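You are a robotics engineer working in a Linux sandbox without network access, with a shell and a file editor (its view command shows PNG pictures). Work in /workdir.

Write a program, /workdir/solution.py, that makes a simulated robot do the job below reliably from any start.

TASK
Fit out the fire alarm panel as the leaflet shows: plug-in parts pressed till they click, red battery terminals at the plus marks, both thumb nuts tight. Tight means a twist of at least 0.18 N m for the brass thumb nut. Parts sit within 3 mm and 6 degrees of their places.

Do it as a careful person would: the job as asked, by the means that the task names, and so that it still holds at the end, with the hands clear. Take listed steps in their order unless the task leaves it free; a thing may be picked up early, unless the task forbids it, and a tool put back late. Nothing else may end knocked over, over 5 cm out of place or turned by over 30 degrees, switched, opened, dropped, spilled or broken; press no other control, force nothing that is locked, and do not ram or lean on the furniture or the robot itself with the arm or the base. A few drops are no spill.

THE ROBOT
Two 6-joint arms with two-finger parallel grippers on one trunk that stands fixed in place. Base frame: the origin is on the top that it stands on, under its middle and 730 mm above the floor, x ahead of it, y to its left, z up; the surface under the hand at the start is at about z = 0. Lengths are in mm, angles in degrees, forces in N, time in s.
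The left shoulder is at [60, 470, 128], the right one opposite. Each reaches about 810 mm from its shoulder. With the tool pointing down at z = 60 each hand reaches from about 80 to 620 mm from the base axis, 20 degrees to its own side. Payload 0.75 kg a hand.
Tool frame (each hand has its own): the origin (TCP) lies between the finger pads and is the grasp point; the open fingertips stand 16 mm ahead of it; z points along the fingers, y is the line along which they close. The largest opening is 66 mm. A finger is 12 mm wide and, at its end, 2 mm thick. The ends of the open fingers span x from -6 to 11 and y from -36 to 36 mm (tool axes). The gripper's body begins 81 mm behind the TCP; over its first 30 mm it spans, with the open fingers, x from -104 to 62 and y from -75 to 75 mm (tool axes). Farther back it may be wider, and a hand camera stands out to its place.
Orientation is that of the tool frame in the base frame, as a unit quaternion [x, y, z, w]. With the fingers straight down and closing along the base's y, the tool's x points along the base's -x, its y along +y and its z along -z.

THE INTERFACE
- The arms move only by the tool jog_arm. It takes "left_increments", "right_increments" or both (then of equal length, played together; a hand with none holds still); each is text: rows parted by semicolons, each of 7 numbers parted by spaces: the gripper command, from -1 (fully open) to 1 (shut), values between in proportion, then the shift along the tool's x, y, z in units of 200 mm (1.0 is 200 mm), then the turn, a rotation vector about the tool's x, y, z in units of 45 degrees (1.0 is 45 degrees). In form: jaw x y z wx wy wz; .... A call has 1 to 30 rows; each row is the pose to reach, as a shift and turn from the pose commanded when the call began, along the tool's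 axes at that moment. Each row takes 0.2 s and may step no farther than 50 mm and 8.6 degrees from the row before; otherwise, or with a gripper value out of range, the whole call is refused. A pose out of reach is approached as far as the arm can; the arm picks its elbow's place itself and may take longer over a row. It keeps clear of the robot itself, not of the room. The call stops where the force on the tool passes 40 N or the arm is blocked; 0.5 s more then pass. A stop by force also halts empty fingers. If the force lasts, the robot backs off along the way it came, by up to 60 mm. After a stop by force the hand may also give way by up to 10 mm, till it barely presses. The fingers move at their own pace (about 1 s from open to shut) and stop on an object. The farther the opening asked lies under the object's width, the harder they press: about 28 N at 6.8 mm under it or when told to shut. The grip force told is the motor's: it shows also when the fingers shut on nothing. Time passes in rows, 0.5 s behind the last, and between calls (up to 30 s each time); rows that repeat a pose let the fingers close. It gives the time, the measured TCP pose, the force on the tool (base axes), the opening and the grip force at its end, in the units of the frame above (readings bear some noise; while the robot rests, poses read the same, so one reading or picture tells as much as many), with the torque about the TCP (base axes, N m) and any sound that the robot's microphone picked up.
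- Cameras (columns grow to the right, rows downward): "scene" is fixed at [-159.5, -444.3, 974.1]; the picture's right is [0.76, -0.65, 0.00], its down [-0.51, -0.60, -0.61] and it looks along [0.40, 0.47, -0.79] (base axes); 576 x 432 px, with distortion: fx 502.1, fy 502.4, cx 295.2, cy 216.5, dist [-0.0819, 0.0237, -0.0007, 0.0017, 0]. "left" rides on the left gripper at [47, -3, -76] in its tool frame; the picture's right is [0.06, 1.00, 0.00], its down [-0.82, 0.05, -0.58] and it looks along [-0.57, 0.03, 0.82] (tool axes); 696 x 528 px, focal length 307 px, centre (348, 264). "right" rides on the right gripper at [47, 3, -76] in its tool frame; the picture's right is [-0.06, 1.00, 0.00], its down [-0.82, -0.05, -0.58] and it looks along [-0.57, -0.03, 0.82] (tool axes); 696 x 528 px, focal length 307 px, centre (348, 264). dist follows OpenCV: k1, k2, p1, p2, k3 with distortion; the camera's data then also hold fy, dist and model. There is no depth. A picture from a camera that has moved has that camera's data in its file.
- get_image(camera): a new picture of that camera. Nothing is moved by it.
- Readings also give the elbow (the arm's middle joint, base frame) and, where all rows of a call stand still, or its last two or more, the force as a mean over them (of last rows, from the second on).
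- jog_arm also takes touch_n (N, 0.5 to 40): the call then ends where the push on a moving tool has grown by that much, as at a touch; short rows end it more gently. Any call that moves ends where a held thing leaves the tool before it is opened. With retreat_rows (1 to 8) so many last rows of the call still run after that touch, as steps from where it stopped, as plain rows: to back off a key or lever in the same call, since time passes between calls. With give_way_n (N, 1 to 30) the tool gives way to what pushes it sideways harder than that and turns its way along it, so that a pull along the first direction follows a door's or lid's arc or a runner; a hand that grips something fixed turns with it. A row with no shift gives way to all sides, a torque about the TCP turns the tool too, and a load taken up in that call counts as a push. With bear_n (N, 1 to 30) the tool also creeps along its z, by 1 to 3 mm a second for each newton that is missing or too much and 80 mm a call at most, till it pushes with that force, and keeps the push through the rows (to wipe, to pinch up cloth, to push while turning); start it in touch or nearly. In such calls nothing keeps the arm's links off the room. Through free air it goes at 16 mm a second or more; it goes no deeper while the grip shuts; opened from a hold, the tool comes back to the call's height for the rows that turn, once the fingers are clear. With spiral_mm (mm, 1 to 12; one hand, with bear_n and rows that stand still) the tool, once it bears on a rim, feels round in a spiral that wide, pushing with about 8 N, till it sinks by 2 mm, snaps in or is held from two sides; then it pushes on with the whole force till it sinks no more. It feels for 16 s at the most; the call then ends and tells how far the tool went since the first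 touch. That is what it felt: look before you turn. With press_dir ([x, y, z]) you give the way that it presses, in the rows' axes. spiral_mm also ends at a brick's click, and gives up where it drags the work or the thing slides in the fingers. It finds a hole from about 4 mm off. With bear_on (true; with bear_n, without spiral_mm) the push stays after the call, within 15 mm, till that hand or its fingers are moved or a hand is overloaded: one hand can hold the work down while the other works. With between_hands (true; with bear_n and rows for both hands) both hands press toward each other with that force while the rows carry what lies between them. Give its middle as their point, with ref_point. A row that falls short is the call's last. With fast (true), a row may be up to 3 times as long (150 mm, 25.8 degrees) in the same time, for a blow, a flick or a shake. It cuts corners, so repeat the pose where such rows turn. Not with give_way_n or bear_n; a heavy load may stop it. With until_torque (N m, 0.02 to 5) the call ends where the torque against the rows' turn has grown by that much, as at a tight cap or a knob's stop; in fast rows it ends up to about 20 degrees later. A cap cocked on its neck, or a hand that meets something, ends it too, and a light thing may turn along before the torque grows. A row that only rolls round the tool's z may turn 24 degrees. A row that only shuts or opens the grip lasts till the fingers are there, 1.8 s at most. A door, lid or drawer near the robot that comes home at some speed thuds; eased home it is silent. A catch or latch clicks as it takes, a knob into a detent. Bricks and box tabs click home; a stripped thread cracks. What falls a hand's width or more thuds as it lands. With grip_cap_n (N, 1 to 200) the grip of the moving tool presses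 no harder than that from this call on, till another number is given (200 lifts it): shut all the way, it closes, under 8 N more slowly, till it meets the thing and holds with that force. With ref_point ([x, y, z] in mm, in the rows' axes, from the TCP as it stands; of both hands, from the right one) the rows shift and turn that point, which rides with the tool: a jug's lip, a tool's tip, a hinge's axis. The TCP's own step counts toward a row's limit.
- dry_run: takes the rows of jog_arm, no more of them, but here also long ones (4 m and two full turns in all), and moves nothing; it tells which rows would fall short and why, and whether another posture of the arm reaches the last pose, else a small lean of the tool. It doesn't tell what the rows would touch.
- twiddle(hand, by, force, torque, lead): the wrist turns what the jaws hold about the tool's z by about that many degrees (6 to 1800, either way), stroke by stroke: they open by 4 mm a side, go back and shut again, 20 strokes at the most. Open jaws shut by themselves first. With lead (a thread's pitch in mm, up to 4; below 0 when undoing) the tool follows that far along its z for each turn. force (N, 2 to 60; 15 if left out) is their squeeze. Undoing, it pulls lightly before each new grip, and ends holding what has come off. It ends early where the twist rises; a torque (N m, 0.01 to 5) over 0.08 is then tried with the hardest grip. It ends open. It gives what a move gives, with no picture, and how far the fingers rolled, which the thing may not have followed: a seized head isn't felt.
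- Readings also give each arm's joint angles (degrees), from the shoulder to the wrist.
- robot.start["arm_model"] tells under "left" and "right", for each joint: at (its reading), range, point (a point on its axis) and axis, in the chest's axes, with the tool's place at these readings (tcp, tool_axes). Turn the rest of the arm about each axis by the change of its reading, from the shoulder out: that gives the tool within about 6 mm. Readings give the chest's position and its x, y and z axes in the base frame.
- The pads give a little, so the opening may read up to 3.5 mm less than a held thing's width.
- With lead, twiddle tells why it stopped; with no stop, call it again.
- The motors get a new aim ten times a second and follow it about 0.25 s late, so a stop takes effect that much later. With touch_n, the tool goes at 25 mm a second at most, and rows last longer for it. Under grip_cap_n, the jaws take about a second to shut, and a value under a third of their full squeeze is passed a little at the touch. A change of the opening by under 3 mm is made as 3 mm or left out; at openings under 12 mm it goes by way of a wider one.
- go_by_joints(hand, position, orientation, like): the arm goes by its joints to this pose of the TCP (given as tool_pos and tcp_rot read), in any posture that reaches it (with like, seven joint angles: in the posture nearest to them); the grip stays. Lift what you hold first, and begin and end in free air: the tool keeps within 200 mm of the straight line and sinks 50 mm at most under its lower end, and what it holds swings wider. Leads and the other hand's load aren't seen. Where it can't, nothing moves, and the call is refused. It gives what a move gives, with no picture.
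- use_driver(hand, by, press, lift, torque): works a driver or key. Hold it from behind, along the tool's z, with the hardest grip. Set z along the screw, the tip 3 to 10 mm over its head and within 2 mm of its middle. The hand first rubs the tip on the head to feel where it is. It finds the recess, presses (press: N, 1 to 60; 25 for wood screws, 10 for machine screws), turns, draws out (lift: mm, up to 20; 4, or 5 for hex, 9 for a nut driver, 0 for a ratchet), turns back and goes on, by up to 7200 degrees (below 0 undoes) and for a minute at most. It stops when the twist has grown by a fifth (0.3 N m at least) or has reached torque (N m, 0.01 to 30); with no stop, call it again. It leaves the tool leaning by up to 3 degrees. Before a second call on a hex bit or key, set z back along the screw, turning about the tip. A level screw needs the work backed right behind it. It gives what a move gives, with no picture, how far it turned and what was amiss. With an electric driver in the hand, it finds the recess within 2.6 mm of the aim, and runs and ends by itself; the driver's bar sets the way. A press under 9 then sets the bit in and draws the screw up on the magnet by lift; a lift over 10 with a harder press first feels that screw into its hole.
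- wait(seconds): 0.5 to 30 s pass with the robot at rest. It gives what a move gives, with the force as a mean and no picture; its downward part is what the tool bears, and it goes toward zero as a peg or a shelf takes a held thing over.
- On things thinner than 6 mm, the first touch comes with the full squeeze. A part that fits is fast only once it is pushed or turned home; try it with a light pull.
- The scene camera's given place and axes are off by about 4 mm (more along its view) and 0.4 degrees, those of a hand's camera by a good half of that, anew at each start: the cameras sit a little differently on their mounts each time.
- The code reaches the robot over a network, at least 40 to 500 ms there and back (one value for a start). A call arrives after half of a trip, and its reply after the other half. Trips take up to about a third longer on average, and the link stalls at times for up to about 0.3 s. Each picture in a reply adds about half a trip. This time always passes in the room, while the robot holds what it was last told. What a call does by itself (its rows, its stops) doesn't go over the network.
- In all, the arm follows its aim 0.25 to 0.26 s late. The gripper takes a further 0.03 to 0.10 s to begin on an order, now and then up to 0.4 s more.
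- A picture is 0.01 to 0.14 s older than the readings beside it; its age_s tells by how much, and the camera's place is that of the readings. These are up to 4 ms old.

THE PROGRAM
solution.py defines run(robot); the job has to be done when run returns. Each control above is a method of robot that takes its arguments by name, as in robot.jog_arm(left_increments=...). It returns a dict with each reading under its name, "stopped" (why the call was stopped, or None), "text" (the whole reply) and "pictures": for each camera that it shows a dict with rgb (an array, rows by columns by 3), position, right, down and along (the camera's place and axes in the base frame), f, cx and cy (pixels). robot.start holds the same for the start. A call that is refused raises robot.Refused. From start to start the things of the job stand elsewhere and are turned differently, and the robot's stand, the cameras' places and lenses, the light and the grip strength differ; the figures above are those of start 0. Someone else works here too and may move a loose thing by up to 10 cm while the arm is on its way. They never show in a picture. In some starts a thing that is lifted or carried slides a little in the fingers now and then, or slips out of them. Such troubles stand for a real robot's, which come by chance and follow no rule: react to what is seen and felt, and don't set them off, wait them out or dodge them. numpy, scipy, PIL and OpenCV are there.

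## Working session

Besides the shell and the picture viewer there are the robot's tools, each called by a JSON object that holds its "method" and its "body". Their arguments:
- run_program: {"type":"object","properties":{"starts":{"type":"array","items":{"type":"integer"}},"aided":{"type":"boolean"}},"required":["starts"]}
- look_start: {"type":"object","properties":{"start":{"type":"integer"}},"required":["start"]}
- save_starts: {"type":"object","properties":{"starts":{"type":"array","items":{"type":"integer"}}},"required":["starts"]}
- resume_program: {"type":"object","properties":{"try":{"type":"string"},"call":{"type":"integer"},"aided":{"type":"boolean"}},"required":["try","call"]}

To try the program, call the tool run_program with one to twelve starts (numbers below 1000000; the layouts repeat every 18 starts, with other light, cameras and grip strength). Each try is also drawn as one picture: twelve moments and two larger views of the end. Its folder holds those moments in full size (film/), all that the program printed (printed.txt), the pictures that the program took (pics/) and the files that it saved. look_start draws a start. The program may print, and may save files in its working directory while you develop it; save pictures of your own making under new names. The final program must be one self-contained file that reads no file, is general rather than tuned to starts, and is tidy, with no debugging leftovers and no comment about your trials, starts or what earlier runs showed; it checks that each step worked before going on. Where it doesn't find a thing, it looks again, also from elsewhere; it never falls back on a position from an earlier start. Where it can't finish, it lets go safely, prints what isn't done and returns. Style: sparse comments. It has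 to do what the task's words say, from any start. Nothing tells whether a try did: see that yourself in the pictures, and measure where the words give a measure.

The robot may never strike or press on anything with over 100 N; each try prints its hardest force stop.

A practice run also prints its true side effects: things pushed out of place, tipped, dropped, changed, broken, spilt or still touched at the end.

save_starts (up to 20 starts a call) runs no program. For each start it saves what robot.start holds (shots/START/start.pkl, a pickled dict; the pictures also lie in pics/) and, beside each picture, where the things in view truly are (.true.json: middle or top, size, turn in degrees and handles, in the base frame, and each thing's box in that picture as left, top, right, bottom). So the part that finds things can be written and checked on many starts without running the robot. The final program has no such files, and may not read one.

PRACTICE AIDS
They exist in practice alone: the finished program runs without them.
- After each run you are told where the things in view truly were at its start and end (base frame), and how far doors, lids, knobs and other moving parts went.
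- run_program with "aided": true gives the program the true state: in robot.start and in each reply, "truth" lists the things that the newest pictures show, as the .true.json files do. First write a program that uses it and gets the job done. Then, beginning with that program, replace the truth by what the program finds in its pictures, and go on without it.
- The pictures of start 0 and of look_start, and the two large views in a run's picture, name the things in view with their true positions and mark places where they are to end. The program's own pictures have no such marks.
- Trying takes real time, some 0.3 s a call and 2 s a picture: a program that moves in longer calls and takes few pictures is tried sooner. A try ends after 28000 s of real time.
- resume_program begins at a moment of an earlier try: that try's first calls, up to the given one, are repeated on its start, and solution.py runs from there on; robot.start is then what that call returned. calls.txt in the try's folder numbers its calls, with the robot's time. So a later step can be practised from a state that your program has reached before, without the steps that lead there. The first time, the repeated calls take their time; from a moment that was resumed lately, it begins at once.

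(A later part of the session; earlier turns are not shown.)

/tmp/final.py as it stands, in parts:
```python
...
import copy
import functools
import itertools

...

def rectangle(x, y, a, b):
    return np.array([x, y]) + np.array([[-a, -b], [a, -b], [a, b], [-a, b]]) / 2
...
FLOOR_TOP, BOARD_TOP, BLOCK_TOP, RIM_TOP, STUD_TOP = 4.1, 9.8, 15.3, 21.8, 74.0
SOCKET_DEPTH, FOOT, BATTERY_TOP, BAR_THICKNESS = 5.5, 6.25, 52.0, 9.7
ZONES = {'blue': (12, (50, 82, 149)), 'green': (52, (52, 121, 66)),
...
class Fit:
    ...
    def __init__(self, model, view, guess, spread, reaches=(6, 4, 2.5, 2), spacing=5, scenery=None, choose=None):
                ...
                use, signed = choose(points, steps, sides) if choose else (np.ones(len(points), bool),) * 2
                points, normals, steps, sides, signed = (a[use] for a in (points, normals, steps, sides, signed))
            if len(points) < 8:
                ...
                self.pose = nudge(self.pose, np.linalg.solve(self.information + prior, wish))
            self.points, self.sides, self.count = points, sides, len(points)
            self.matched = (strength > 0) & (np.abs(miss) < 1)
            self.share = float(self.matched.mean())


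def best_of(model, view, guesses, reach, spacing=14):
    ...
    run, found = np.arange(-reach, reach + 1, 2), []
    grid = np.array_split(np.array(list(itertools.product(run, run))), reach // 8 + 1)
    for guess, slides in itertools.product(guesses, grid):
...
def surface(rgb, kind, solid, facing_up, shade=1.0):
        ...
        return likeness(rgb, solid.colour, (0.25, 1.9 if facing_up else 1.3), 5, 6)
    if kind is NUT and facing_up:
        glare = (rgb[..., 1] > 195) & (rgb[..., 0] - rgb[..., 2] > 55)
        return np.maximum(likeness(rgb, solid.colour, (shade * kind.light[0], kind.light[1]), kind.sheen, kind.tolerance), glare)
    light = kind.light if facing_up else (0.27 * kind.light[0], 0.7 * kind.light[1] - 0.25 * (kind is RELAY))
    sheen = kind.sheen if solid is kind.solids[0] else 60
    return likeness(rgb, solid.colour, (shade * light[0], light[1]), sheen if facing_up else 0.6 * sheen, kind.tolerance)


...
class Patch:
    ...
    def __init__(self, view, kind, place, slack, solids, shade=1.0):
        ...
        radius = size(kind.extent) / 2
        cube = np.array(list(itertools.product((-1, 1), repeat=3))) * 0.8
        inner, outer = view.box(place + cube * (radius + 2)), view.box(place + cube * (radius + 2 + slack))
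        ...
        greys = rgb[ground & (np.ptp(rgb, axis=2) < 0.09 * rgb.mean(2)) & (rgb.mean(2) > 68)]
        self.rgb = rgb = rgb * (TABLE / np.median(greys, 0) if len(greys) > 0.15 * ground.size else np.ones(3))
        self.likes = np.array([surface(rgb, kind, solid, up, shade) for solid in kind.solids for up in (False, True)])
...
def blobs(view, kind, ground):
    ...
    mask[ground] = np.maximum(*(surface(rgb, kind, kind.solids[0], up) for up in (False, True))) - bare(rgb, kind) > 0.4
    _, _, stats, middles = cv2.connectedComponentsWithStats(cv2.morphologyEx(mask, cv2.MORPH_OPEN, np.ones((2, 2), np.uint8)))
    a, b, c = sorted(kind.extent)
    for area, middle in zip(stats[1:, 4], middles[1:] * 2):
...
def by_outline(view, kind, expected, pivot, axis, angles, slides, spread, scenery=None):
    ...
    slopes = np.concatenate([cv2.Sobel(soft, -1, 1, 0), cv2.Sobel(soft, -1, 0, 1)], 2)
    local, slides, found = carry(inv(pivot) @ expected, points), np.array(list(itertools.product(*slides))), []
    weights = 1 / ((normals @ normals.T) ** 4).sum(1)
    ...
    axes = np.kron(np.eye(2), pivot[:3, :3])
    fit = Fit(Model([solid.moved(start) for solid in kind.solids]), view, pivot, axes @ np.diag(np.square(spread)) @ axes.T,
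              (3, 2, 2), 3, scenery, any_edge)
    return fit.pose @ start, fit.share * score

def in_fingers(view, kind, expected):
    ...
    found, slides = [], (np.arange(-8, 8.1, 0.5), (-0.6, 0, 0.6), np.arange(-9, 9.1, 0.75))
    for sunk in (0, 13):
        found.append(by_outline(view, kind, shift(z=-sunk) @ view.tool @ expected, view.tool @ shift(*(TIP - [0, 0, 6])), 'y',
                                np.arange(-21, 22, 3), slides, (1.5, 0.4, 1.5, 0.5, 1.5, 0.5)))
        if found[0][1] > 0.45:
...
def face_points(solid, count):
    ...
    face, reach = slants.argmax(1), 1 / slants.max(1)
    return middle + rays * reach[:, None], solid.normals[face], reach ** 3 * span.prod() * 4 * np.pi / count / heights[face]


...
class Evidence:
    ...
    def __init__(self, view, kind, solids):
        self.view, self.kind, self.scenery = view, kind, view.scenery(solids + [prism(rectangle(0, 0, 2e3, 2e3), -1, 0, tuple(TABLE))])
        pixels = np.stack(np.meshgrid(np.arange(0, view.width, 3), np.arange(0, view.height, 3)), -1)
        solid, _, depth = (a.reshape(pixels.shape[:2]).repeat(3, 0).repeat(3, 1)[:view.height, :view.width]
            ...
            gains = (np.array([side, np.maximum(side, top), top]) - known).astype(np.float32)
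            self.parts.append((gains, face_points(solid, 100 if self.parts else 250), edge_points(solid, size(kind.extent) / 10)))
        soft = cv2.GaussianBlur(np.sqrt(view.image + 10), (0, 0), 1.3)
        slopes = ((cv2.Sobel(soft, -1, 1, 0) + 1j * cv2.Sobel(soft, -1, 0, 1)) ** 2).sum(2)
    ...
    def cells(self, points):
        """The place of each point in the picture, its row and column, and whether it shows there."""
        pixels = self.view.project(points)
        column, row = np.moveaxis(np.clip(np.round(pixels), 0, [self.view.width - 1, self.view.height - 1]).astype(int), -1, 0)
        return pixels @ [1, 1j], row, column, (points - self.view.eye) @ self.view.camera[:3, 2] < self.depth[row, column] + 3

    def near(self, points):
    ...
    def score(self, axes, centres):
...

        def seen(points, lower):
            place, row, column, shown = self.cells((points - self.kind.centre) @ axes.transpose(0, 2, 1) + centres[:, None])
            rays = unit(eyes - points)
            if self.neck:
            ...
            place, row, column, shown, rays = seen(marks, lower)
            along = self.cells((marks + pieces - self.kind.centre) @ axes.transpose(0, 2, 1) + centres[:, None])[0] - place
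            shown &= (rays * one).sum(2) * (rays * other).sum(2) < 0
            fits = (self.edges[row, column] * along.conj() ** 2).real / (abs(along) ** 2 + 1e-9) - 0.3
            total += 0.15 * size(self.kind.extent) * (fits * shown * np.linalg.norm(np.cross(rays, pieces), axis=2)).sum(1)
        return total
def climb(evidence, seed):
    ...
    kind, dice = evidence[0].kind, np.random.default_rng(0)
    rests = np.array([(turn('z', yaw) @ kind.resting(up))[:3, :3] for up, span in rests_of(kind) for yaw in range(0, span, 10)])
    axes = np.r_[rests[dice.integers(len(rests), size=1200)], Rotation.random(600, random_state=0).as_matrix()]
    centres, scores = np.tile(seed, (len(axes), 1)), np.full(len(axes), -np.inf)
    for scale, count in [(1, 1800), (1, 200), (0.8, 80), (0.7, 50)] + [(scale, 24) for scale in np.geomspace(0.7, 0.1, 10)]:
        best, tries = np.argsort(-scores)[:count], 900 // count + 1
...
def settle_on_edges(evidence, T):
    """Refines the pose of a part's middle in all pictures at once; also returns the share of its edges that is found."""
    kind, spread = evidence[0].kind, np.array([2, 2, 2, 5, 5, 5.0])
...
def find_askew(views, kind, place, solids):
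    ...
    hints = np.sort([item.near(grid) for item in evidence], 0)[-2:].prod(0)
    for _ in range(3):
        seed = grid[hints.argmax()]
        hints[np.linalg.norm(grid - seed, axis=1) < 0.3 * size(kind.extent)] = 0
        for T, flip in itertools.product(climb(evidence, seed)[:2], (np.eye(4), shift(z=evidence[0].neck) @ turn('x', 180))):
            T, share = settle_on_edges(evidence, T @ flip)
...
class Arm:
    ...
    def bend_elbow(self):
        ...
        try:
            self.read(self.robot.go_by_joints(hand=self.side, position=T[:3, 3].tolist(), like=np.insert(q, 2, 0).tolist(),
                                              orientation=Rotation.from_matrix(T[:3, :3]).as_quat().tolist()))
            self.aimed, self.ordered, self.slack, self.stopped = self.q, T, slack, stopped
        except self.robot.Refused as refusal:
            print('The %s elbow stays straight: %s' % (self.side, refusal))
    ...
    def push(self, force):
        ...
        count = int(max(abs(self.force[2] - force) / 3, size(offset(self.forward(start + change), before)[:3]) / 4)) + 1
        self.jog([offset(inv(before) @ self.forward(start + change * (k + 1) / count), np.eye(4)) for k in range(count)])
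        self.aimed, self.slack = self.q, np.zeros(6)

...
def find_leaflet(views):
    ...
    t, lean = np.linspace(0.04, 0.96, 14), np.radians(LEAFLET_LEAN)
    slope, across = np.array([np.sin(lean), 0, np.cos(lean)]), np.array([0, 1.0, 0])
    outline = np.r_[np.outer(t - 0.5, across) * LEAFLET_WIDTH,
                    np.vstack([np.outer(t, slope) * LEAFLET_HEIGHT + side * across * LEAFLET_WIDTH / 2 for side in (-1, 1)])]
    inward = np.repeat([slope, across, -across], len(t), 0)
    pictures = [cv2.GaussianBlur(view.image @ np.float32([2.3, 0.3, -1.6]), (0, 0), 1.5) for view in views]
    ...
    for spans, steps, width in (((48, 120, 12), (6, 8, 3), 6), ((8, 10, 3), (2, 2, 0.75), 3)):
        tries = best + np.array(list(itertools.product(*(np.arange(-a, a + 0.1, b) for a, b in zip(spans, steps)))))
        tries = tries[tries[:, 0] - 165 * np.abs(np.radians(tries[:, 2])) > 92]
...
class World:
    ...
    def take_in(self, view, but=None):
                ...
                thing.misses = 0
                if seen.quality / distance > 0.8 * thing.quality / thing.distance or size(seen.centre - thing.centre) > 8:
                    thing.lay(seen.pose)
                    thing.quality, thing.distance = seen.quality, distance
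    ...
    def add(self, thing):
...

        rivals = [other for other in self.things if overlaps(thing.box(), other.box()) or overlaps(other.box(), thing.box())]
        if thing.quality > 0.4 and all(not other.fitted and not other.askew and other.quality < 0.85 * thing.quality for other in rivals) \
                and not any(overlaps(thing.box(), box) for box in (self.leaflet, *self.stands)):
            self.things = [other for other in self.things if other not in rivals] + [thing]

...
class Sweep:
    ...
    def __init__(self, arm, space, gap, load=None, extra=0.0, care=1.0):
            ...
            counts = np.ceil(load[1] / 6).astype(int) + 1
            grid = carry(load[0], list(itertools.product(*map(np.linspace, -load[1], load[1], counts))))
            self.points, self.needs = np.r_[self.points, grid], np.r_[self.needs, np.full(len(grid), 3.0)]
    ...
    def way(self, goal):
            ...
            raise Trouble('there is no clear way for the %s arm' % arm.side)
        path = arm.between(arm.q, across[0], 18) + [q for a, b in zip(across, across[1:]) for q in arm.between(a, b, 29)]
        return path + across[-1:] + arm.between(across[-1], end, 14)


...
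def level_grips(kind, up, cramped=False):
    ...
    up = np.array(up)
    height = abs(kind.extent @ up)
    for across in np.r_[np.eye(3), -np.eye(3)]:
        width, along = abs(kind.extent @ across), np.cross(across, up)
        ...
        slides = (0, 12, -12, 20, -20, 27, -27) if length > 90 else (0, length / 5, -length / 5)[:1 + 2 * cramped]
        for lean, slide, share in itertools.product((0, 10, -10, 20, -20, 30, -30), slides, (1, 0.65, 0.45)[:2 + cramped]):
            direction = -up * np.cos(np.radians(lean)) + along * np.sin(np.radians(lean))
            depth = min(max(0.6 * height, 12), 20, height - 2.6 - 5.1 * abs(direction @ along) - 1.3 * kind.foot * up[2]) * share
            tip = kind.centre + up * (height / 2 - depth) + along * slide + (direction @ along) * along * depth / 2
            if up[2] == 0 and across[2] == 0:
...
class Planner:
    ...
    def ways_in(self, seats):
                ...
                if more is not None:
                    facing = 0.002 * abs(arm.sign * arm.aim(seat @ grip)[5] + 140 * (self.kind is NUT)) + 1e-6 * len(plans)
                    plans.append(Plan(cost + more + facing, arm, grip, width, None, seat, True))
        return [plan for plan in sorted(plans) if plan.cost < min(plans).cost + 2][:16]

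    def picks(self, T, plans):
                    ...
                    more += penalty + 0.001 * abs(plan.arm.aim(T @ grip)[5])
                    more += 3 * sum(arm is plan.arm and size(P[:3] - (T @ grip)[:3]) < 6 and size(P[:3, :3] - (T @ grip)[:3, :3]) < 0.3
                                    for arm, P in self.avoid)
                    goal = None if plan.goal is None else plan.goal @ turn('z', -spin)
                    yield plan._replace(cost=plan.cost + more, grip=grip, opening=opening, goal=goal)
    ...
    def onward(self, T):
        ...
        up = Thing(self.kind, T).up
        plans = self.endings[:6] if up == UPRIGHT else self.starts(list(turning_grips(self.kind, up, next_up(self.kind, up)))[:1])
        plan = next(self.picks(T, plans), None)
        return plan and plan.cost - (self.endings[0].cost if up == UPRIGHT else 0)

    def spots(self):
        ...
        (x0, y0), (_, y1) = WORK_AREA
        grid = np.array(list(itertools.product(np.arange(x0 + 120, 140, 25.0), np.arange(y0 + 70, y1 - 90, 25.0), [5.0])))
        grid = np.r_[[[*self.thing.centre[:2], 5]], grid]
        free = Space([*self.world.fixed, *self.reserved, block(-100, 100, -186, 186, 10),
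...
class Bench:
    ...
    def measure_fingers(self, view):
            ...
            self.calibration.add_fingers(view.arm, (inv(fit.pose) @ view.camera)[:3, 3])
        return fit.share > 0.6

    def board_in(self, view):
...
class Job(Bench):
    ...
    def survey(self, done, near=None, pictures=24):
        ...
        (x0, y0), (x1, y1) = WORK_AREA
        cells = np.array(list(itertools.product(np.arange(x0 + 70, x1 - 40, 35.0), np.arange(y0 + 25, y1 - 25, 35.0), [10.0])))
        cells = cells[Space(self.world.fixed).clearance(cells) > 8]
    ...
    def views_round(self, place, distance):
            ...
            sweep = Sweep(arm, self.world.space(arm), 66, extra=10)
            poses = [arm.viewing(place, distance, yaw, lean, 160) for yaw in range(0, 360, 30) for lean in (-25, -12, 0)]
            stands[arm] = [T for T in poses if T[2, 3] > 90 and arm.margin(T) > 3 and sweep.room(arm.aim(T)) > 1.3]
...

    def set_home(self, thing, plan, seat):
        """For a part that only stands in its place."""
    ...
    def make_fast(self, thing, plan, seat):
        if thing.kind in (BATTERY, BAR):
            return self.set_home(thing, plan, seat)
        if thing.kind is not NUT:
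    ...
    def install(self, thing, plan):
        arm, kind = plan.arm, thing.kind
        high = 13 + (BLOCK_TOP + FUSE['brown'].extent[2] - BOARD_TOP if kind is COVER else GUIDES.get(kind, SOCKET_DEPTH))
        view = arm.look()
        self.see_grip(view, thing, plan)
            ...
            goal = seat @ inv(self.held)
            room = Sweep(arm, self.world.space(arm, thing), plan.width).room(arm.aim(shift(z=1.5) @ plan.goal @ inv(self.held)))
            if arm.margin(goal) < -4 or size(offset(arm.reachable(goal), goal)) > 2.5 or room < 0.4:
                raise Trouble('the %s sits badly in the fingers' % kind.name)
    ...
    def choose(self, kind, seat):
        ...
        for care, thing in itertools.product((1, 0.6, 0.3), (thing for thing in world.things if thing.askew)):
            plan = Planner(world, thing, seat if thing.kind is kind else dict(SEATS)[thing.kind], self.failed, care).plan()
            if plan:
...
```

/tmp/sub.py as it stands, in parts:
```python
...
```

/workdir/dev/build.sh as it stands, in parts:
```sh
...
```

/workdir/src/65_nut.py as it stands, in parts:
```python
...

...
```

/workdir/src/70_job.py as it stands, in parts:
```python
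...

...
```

```bash
cd /workdir && export OMP_NUM_THREADS=1 OPENBLAS_NUM_THREADS=1; python3 - <<'E'
import sys; sys.path.insert(0,'dev')
from sub import sub
f='src/25_detect.py'
sub(f,'''    if kind is NUT and facing_up:
        glare = (rgb[..., 1] > 195) & (rgb[..., 0] - rgb[..., 2] > 55)
        return np.maximum(likeness(rgb, solid.colour, (shade * kind.light[0], kind.light[1]), kind.sheen, kind.tolerance), glare)
    light = kind.light if facing_up else (0.27 * kind.light[0], 0.7 * kind.light[1] - 0.25 * (kind is RELAY))
    sheen = kind.sheen if solid is kind.solids[0] else 60
    return likeness(rgb, solid.colour, (shade * light[0], light[1]), sheen if facing_up else 0.6 * sheen, kind.tolerance)
''','''    dim, bright = kind.light if facing_up else (0.27 * kind.light[0], 0.7 * kind.light[1] - 0.25 * (kind is RELAY))
    if kind is NUT and facing_up:
        glare = (rgb[..., 1] > 195) & (rgb[..., 0] - rgb[..., 2] > 55)
        return np.maximum(likeness(rgb, solid.colour, (shade * dim, bright), kind.sheen, kind.tolerance), glare)
    sheen = kind.sheen if solid is kind.solids[0] else 60
    return likeness(rgb, solid.colour, (shade * dim, bright), sheen if facing_up else 0.6 * sheen, kind.tolerance)
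''')
sub(f,'''    _, _, stats, middles = cv2.connectedComponentsWithStats(cv2.morphologyEx(mask, cv2.MORPH_OPEN, np.ones((2, 2), np.uint8)))
''','''    mask = cv2.morphologyEx(mask, cv2.MORPH_OPEN, np.ones((2, 2), np.uint8))
    _, _, stats, middles = cv2.connectedComponentsWithStats(mask)
''')
f='src/27_held.py'
sub(f,'''    fit = Fit(Model([solid.moved(start) for solid in kind.solids]), view, pivot, axes @ np.diag(np.square(spread)) @ axes.T,
              (3, 2, 2), 3, scenery, any_edge)
''','''    fit = Fit(Model([solid.moved(start) for solid in kind.solids]), view, pivot,
              axes @ np.diag(np.square(spread)) @ axes.T, (3, 2, 2), 3, scenery, any_edge)
''')
sub(f,'''    for sunk in (0, 13):
        found.append(by_outline(view, kind, shift(z=-sunk) @ view.tool @ expected, view.tool @ shift(*(TIP - [0, 0, 6])), 'y',
''','''    pads = view.tool @ shift(*(TIP - [0, 0, 6]))
    for sunk in (0, 13):
        found.append(by_outline(view, kind, shift(z=-sunk) @ view.tool @ expected, pads, 'y',
''')
f='src/28_askew.py'
sub(f,'''    return middle + rays * reach[:, None], solid.normals[face], reach ** 3 * span.prod() * 4 * np.pi / count / heights[face]
''','''    areas = reach ** 3 * span.prod() * 4 * np.pi / count / heights[face]
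    return middle + rays * reach[:, None], solid.normals[face], areas
''')
sub(f,'''        self.view, self.kind, self.scenery = view, kind, view.scenery(solids + [prism(rectangle(0, 0, 2e3, 2e3), -1, 0, tuple(TABLE))])
''','''        table = prism(rectangle(0, 0, 2e3, 2e3), -1, 0, tuple(TABLE))
        self.view, self.kind, self.scenery = view, kind, view.scenery(solids + [table])
''')
sub(f,'''            self.parts.append((gains, face_points(solid, 100 if self.parts else 250), edge_points(solid, size(kind.extent) / 10)))
''','''            faces = face_points(solid, 100 if self.parts else 250)
            self.parts.append((gains, faces, edge_points(solid, size(kind.extent) / 10)))
''')
sub(f,'''        pixels = self.view.project(points)
        column, row = np.moveaxis(np.clip(np.round(pixels), 0, [self.view.width - 1, self.view.height - 1]).astype(int), -1, 0)
        return pixels @ [1, 1j], row, column, (points - self.view.eye) @ self.view.camera[:3, 2] < self.depth[row, column] + 3
''','''        view, pixels = self.view, self.view.project(points)
        column, row = np.moveaxis(np.clip(np.round(pixels), 0, [view.width - 1, view.height - 1]).astype(int), -1, 0)
        return pixels @ [1, 1j], row, column, (points - view.eye) @ view.camera[:3, 2] < self.depth[row, column] + 3
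''')
sub(f,'''        def seen(points, lower):
            place, row, column, shown = self.cells((points - self.kind.centre) @ axes.transpose(0, 2, 1) + centres[:, None])
''','''        def cells(points):
            return self.cells((points - self.kind.centre) @ axes.transpose(0, 2, 1) + centres[:, None])

        def seen(points, lower):
            place, row, column, shown = cells(points)
''')
sub(f,'''            along = self.cells((marks + pieces - self.kind.centre) @ axes.transpose(0, 2, 1) + centres[:, None])[0] - place
''','''            along, lengths = cells(marks + pieces)[0] - place, np.linalg.norm(np.cross(rays, pieces), axis=2)
''')
sub(f,"(fits * shown * np.linalg.norm(np.cross(rays, pieces), axis=2)).sum(1)","(fits * shown * lengths).sum(1)")
sub(f,'''    rests = np.array([(turn('z', yaw) @ kind.resting(up))[:3, :3] for up, span in rests_of(kind) for yaw in range(0, span, 10)])
''','''    rests = np.array([(turn('z', yaw) @ kind.resting(up))[:3, :3]
                      for up, span in rests_of(kind) for yaw in range(0, span, 10)])
''')
sub(f,"for scale, count in [(1, 1800), (1, 200), (0.8, 80), (0.7, 50)] + [(scale, 24) for scale in np.geomspace(0.7, 0.1, 10)]:","for scale, count in zip([1, 1, 0.8, 0.7, *np.geomspace(0.7, 0.1, 10)], [1800, 200, 80, 50] + [24] * 10):")
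sub(f,'''"""Refines the pose of a part's middle in all pictures at once; also returns the share of its edges that is found."""''','''"""Refines the pose of a part's middle in all pictures at once; also returns the share of its edges found."""''')
sub(f,'''    for _ in range(3):
        seed = grid''','''    ways_up = np.eye(4), shift(z=evidence[0].neck) @ turn('x', 180)
    for _ in range(3):
        seed = grid''')
sub(f,"itertools.product(climb(evidence, seed)[:2], (np.eye(4), shift(z=evidence[0].neck) @ turn('x', 180))):","itertools.product(climb(evidence, seed)[:2], ways_up):")
f='src/30_arm.py'
sub(f,'''            self.read(self.robot.go_by_joints(hand=self.side, position=T[:3, 3].tolist(), like=np.insert(q, 2, 0).tolist(),
                                              orientation=Rotation.from_matrix(T[:3, :3]).as_quat().tolist()))
''','''            self.read(self.robot.go_by_joints(hand=self.side, position=T[:3, 3].tolist(),
                                              orientation=Rotation.from_matrix(T[:3, :3]).as_quat().tolist(),
                                              like=np.insert(q, 2, 0).tolist()))
''')
sub(f,'''        self.jog([offset(inv(before) @ self.forward(start + change * (k + 1) / count), np.eye(4)) for k in range(count)])
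''','''        poses = [self.forward(start + change * (k + 1) / count) for k in range(count)]
        self.jog([offset(inv(before) @ T, np.eye(4)) for T in poses])
''')
f='src/40_world.py'
sub(f,'''    slope, across = np.array([np.sin(lean), 0, np.cos(lean)]), np.array([0, 1.0, 0])
    outline = np.r_[np.outer(t - 0.5, across) * LEAFLET_WIDTH,
                    np.vstack([np.outer(t, slope) * LEAFLET_HEIGHT + side * across * LEAFLET_WIDTH / 2 for side in (-1, 1)])]
''','''    slope, across = np.array([np.sin(lean), 0, np.cos(lean)]), np.array([0, 1.0, 0])
    sides = [np.outer(t, slope) * LEAFLET_HEIGHT + side * across * LEAFLET_WIDTH / 2 for side in (-1, 1)]
    outline = np.vstack([np.outer(t - 0.5, across) * LEAFLET_WIDTH, *sides])
''')
sub(f,'''                if seen.quality / distance > 0.8 * thing.quality / thing.distance or size(seen.centre - thing.centre) > 8:
''','''                better = seen.quality / distance > 0.8 * thing.quality / thing.distance
                if better or size(seen.centre - thing.centre) > 8:
''')
sub(f,'''        rivals = [other for other in self.things if overlaps(thing.box(), other.box()) or overlaps(other.box(), thing.box())]
        if thing.quality > 0.4 and all(not other.fitted and not other.askew and other.quality < 0.85 * thing.quality for other in rivals) \\
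                and not any(overlaps(thing.box(), box) for box in (self.leaflet, *self.stands)):
''','''        box = thing.box()
        rivals = [other for other in self.things if overlaps(box, other.box()) or overlaps(other.box(), box)]
        beaten = any(other.fitted or other.askew or other.quality >= 0.85 * thing.quality for other in rivals)
        if thing.quality > 0.4 and not beaten and not any(overlaps(box, b) for b in (self.leaflet, *self.stands)):
''')
f='src/50_plan.py'
sub(f,'''        path = arm.between(arm.q, across[0], 18) + [q for a, b in zip(across, across[1:]) for q in arm.between(a, b, 29)]
        return path + across[-1:] + arm.between(across[-1], end, 14)
''','''        path = [q for a, b in zip(across, across[1:]) for q in arm.between(a, b, 29)]
        return arm.between(arm.q, across[0], 18) + path + across[-1:] + arm.between(across[-1], end, 14)
''')
sub(f,'''    height = abs(kind.extent @ up)
    for across''','''    height, shares = abs(kind.extent @ up), (1, 0.65, 0.45)[:2 + cramped]
    for across''')
sub(f,"slides, (1, 0.65, 0.45)[:2 + cramped]):","slides, shares):")
sub(f,'''            depth = min(max(0.6 * height, 12), 20, height - 2.6 - 5.1 * abs(direction @ along) - 1.3 * kind.foot * up[2]) * share
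''','''            deepest = height - 2.6 - 5.1 * abs(direction @ along) - 1.3 * kind.foot * up[2]
            depth = min(max(0.6 * height, 12), 20, deepest) * share
''')
sub(f,'''                    facing = 0.002 * abs(arm.sign * arm.aim(seat @ grip)[5] + 140 * (self.kind is NUT)) + 1e-6 * len(plans)
                    plans.append(Plan(cost + more + facing, arm, grip, width, None, seat, True))
''','''                    facing = 0.002 * abs(arm.sign * arm.aim(seat @ grip)[5] + 140 * (self.kind is NUT))
                    plans.append(Plan(cost + more + facing + 1e-6 * len(plans), arm, grip, width, None, seat, True))
''')
sub(f,'''                    more += 3 * sum(arm is plan.arm and size(P[:3] - (T @ grip)[:3]) < 6 and size(P[:3, :3] - (T @ grip)[:3, :3]) < 0.3
                                    for arm, P in self.avoid)
''','''                    gaps = [(P - T @ grip)[:3] for arm, P in self.avoid if arm is plan.arm]
                    more += 3 * sum(size(gap) < 6 and size(gap[:, :3]) < 0.3 for gap in gaps)
''')
sub(f,'''        plans = self.endings[:6] if up == UPRIGHT else self.starts(list(turning_grips(self.kind, up, next_up(self.kind, up)))[:1])
''','''        plans = self.endings[:6]
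        if up != UPRIGHT:
            plans = self.starts([next(turning_grips(self.kind, up, next_up(self.kind, up)))])
''')
sub(f,'''        grid = np.array(list(itertools.product(np.arange(x0 + 120, 140, 25.0), np.arange(y0 + 70, y1 - 90, 25.0), [5.0])))
''','''        grid = lattice(np.arange(x0 + 120, 140, 25.0), np.arange(y0 + 70, y1 - 90, 25.0), [5.0])
''')
sub('src/00_geometry.py','''def rectangle(x, y, a, b):''','''def lattice(*axes):
    return np.array(list(itertools.product(*axes)))


def rectangle(x, y, a, b):''')
f='src/70_job.py'
sub(f,"cells = np.array(list(itertools.product(np.arange(x0 + 70, x1 - 40, 35.0), np.arange(y0 + 25, y1 - 25, 35.0), [10.0])))","cells = lattice(np.arange(x0 + 70, x1 - 40, 35.0), np.arange(y0 + 25, y1 - 25, 35.0), [10.0])")
sub(f,"poses = [arm.viewing(place, distance, yaw, lean, 160) for yaw in range(0, 360, 30) for lean in (-25, -12, 0)]","poses = [arm.viewing(place, distance, *angles, 160) for angles in lattice(range(0, 360, 30), (-25, -12, 0))]")
sub(f,'''        high = 13 + (BLOCK_TOP + FUSE['brown'].extent[2] - BOARD_TOP if kind is COVER else GUIDES.get(kind, SOCKET_DEPTH))
''','''        high = 13 + (FUSE_TOP - BOARD_TOP if kind is COVER else GUIDES.get(kind, SOCKET_DEPTH))
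''')
sub('src/10_things.py','''SOCKET_DEPTH, FOOT, BATTERY_TOP, BAR_THICKNESS = 5.5, 6.25, 52.0, 9.7''','''SOCKET_DEPTH, FOOT, FUSE_TOP, BATTERY_TOP, BAR_THICKNESS = 5.5, 6.25, 36.3, 52.0, 9.7''')
sub(f,'''            room = Sweep(arm, self.world.space(arm, thing), plan.width).room(arm.aim(shift(z=1.5) @ plan.goal @ inv(self.held)))
''','''            sweep = Sweep(arm, self.world.space(arm, thing), plan.width)
            room = sweep.room(arm.aim(shift(z=1.5) @ plan.goal @ inv(self.held)))
''')
sub(f,'''            plan = Planner(world, thing, seat if thing.kind is kind else dict(SEATS)[thing.kind], self.failed, care).plan()
''','''            place = seat if thing.kind is kind else dict(SEATS)[thing.kind]
            plan = Planner(world, thing, place, self.failed, care).plan()
''')
sub(f,'''        things = sorted(world.loose(kind), key=lambda thing: size(thing.centre - seat[:3, 3]) - 500 * (thing.up == UPRIGHT))
''','''        things = sorted(world.loose(kind), key=lambda thing: (thing.up != UPRIGHT, size(thing.centre - seat[:3, 3])))
''')
sub(f,"log('TROUBLE in recover', trouble)  # DBG","log('TROUBLE in recover', trouble)  # DBG\n                print('Still freeing the hand, because %s.' % trouble)")
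import re
s=open('src/65_nut.py').read()
s=s.replace("log('TROUBLE', trouble)  # DBG\n","log('TROUBLE', trouble)  # DBG\n                print('Taking a new grip because %s.' % trouble)\n"); open('src/65_nut.py','w').write(s)
import glob
for f in glob.glob('src/*.py'):
    s=open(f).read(); t=s
    t=t.replace("np.array(list(itertools.product((-1, 1), repeat=3)))","CUBE").replace("np.array(list(itertools.product(run, run)))","lattice(run, run)").replace("np.array(list(itertools.product(*slides)))","lattice(*slides)")
    t=t.replace("np.array(list(itertools.product(*(np.arange(-a, a + 0.1, b) for a, b in zip(spans, steps)))))","lattice(*(np.arange(-a, a + 0.1, b) for a, b in zip(spans, steps)))")
    t=t.replace("list(itertools.product(*map(np.linspace, -load[1], load[1], counts)))","lattice(*map(np.linspace, -load[1], load[1], counts))")
    if t!=s: open(f,'w').write(t)
sub('src/00_geometry.py','''def rectangle(x, y, a, b):''','''CUBE = lattice(*[(-1, 1)] * 3)


def rectangle(x, y, a, b):''')
E
python3 dev/final.py /tmp/final.py; python3 -m py_compile /tmp/final.py; awk 'length>120 {print FNR": "$0}' /tmp/final.py
cat > dev/lint.py <<'E'
import ast,sys,re,collections,builtins
src=open(sys.argv[1]).read(); tree=ast.parse(src)
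for fn in ast.walk(tree):
    if isinstance(fn,ast.FunctionDef):
        st={n.id for n in ast.walk(fn) if isinstance(n,ast.Name) and isinstance(n.ctx,ast.Store)}|{h.name for h in ast.walk(fn) if isinstance(h,ast.ExceptHandler) and h.name}|{a.arg for a in fn.args.args}
        ld={n.id for n in ast.walk(fn) if isinstance(n,ast.Name) and isinstance(n.ctx,ast.Load)}
        u=st-ld-{'_','self'}
        if u: print('unused in',fn.name,u)
words=collections.Counter(re.findall(r'\w+',src))
names={n.name for n in ast.walk(tree) if isinstance(n,(ast.FunctionDef,ast.ClassDef))}|{n.id for s in tree.body if isinstance(s,ast.Assign) for n in ast.walk(s) if isinstance(n,ast.Name)}|{a.name for n in ast.walk(tree) if isinstance(n,ast.Import) for a in n.names}
print('once:',[n for n in names if words[n]<2])
st={n.attr for n in ast.walk(tree) if isinstance(n,ast.Attribute) and isinstance(n.ctx,ast.Store)}; ld={n.attr for n in ast.walk(tree) if isinstance(n,ast.Attribute) and isinstance(n.ctx,ast.Load)}
print('attrs never read:',st-ld)
alln={n.id for n in ast.walk(tree) if isinstance(n,ast.Name) and isinstance(n.ctx,ast.Store)}|names|{a.arg for n in ast.walk(tree) if isinstance(n,ast.arguments) for a in n.args+[n.vararg,n.kwarg] if a}|set(dir(builtins))|{h.name for h in ast.walk(tree) if isinstance(h,ast.ExceptHandler)}|{'np','Rotation'}
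defs={n.name for n in ast.walk(tree) if isinstance(n,(ast.FunctionDef,ast.ClassDef))}|{n.id for n in ast.walk(tree) if isinstance(n,ast.Name) and isinstance(n.ctx,ast.Store)}|{a.arg for n in ast.walk(tree) if isinstance(n,ast.arguments) for a in n.args+[n.vararg,n.kwarg] if a}|set(dir(builtins))|{h.name for h in ast.walk(tree) if isinstance(h,ast.ExceptHandler)}|{(a.asname or a.name) for n in ast.walk(tree) if isinstance(n,(ast.Import,ast.ImportFrom)) for a in n.names}
print('undefined:',{n.id for n in ast.walk(tree) if isinstance(n,ast.Name)}-defs)
E
python3 dev/lint.py /tmp/final.py
```

```text
unused in any_edge {'sides', 'steps'}
unused in set_home {'seat'}
unused in outline {'steps'}
once: ['functools', 'numpy']
attrs never read: {'sides', 'rgb'}
undefined: set()
```

```bash
cd /workdir && export OMP_NUM_THREADS=1 OPENBLAS_NUM_THREADS=1; python3 - <<'E'
import sys; sys.path.insert(0,'dev')
from sub import sub
sub('src/00_geometry.py','import functools\n','')
sub('src/70_job.py','def set_home(self, thing, plan, seat):','def set_home(self, thing, plan):')
sub('src/70_job.py','return self.set_home(thing, plan, seat)','return self.set_home(thing, plan)')
sub('src/70_job.py',"""            log('   press', force, self.misfit(arm, seat), arm.force, 'SNAP' * arm.clicked)  # DBG
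        arm.ease()
        miss =""","""            log('   press', force, arm.force)  # DBG
        arm.ease()
        miss =""")
sub('src/70_job.py',"miss, self.misfit(arm, seat))  # DBG","miss)  # DBG")
sub('src/20_edges.py','''            self.points, self.sides, self.count = points, sides, len(points)
            self.matched = (strength > 0) & (np.abs(miss) < 1)
            self.share = float(self.matched.mean())
''','''            self.share, self.count = float(((strength > 0) & (np.abs(miss) < 1)).mean()), len(points)
''')
sub('src/20_edges.py',"points, normals, steps, sides, signed = (a[use] for a in (points, normals, steps, sides, signed))","points, normals, steps, signed = (a[use] for a in (points, normals, steps, signed))")
sub('src/25_detect.py',"self.rgb = rgb = rgb *","rgb = rgb *")
sub('src/60_setup.py',"        return fit.share > 0.6\n","")
E
grep -n "\.matched\|\.points\b" src/*.py | cut -c1-120; python3 dev/final.py /tmp/final.py; python3 dev/lint.py /tmp/final.py; dev/build.sh dev/main_lab.py; time python3 dev/t_smoke.py 9 & (cd /workdir; timeout 250 python3 dev/t_world.py 5 2>&1 | tail -5); wait
```

```text
src/50_plan.py:27:        self.points, self.needs = hand_outline(gap)
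src/50_plan.py:31:            self.points, self.needs = np.r_[self.points, grid], np.r_[self.needs, np.full(len(grid), 3
src/50_plan.py:37:        points = carry(T, self.points)
unused in any_edge {'sides', 'steps'}
unused in outline {'steps'}
once: ['numpy']
attrs never read: set()
undefined: set()
5 leaflet [146.   2.] -0.8 2+73 s 190 missing ['orange fuse'] extra []
   wrong battery (0, 0, -1) 0.4244004613486254 0.6850822633175091 210.59159134049185
   not found orange fuse [-293.1   248.97    6.  ]
terminal plug 56.00000000000001 27
buzzer 142.79999999999998 67
fuse cover 205.0 94
battery 237.6 112
clamp bar 264.99999999999994 129
thumb nut 351.5999999999999 179
thumb nut 466.19999999999993 239
Thumb nut tightened with 0.30 N m.
Thumb nut tightened with 0.30 N m.
Thumb nut tightened with 0.30 N m.
529.1999999999998 275
real	1m26.401s
user	1m25.391s
sys	0m0.080s
```

```bash
cd /workdir && export OMP_NUM_THREADS=1 OPENBLAS_NUM_THREADS=1; cat dev/t_world.py; timeout 280 python3 dev/t_world.py 5 v 2>&1 | grep -i "battery\|orange" | cut -c1-150
```

```text
import sys,time; sys.path.insert(0,'/workdir/dev')
from t_det import *
def world_of(s,D,verbose=False):
    r=type('R',(),{})(); r.start=pickle.load(open(f'/workdir/shots/{s}/start.pkl','rb')); b=S.Bench(r)
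    b.calibration.values=D['cal'].copy(); b.calibration.values[2]-=1.1; b.calibration.publish()
    V=[view_of(S,p,'seen') for p in D['pics']]
    if verbose: S.DBG['file']=sys.stdout
    L=find_leaflet(V[:-9]); w=World(b.arms,L)
    return b,w,V,L
if __name__=='__main__':
  verbose='v' in sys.argv
  for s in [int(a) for a in sys.argv[1:] if a!='v']:
    D=load(s); TT=true_things(D); t0=time.time(); b,w,V,L=world_of(s,D,verbose); t1=time.time(); S.DBG['searches']=0
    for i,v in enumerate(V):
        if verbose: print('view',i)
        w.take_in(v)
    print(s,'leaflet',L[:2,3],'%.1f'%heading(L[:3,0]),'%.0f+%.0f s'%(t1-t0,time.time()-t1),S.DBG['searches'],'missing',[k.name for k in w.missing()],'extra',[(k.name,[(t.centre[:2].round(),round(t.quality,2)) for t in w.loose(k)]) for k in KINDS if len(w.loose(k))>k.count],flush=True)
    for t in TT:
        c=[u for u in w.loose(t.kind) if size(u.centre-t.centre)<15]
        if not c: print('   not found',t.kind.name,t.centre); continue
        u=c[0]; ax=2 if t.up!=UPRIGHT else 0
        ang=wrap(heading(u.pose[:3,ax])-heading(t.pose[:3,ax]),180 if (ax==0 and t.kind is not BATTERY) else 360)
        if u.up!=t.up or (abs(ang)>8 and not (t.kind.round and ax==0)): print('   wrong',t.kind.name,u.up,ang,u.quality,u.distance)
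    pickle.dump(dict(things=[(KINDS.index(t.kind),t.pose) for t in w.things],leaflet=L),open(f'/tmp/world{s}.pkl','wb'))
0/2    new battery [ -16.83 -315.23   26.  ] (0, 0, 1) 0.64 []
0/2    new battery [   5.96 -219.29   26.  ] (0, 0, -1) 0.42 []
5 leaflet [146.   2.] -0.8 2+76 s 190 missing ['orange fuse'] extra []
   wrong battery (0, 0, -1) 0.4244004613486254 0.6850822633175091 210.59159134049185
   not found orange fuse [-293.1   248.97    6.  ]
```

```bash
cd /workdir && export OMP_NUM_THREADS=1 OPENBLAS_NUM_THREADS=1; python3 - <<'E'
import sys; sys.path.insert(0,'dev')
from sub import sub
sub('src/40_world.py',"            seen = locate(view, thing.kind, [thing.pose], 9, solids)\n","            guesses = flips(BATTERY, thing.pose) if thing.kind is BATTERY and thing.up != UPRIGHT else [thing.pose]\n            seen = locate(view, thing.kind, guesses, 9, solids)\n")
E
dev/build.sh dev/main_lab.py; (timeout 570 python3 dev/t_world.py 5 0 1 2 3 4 > /tmp/a.txt 2>&1 & timeout 570 python3 dev/t_world.py 6 7 8 9 10 11 > /tmp/b.txt 2>&1; wait); cat /tmp/a.txt /tmp/b.txt | cut -c1-200
```

```text
5 leaflet [146.   2.] -0.8 1+67 s 190 missing ['orange fuse'] extra []
   not found orange fuse [-293.1   248.97    6.  ]
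0 leaflet [130. -24.] 0.8 2+70 s 159 missing [] extra []
1 leaflet [144.  -2.] 0.0 1+83 s 179 missing [] extra []
2 leaflet [134.  -2.] 1.5 1+84 s 191 missing [] extra []
3 leaflet [146.   0.] 0.0 1+65 s 174 missing [] extra []
4 leaflet [122.  42.] 2.3 1+71 s 176 missing [] extra []
6 leaflet [144.  16.] 0.0 2+61 s 169 missing [] extra []
7 leaflet [128. -32.] 0.8 1+76 s 170 missing [] extra []
8 leaflet [146.   0.] -0.8 1+97 s 211 missing [] extra []
9 leaflet [148.   0.] 0.0 1+81 s 182 missing [] extra []
10 leaflet [132. -66.] -0.8 1+71 s 180 missing [] extra []
11 leaflet [128. -14.] 3.0 1+62 s 193 missing [] extra []
```

```bash
cd /workdir && dev/build.sh dev/main_lab.py && cp -r src old/src_021
```

```text
(no output)
```

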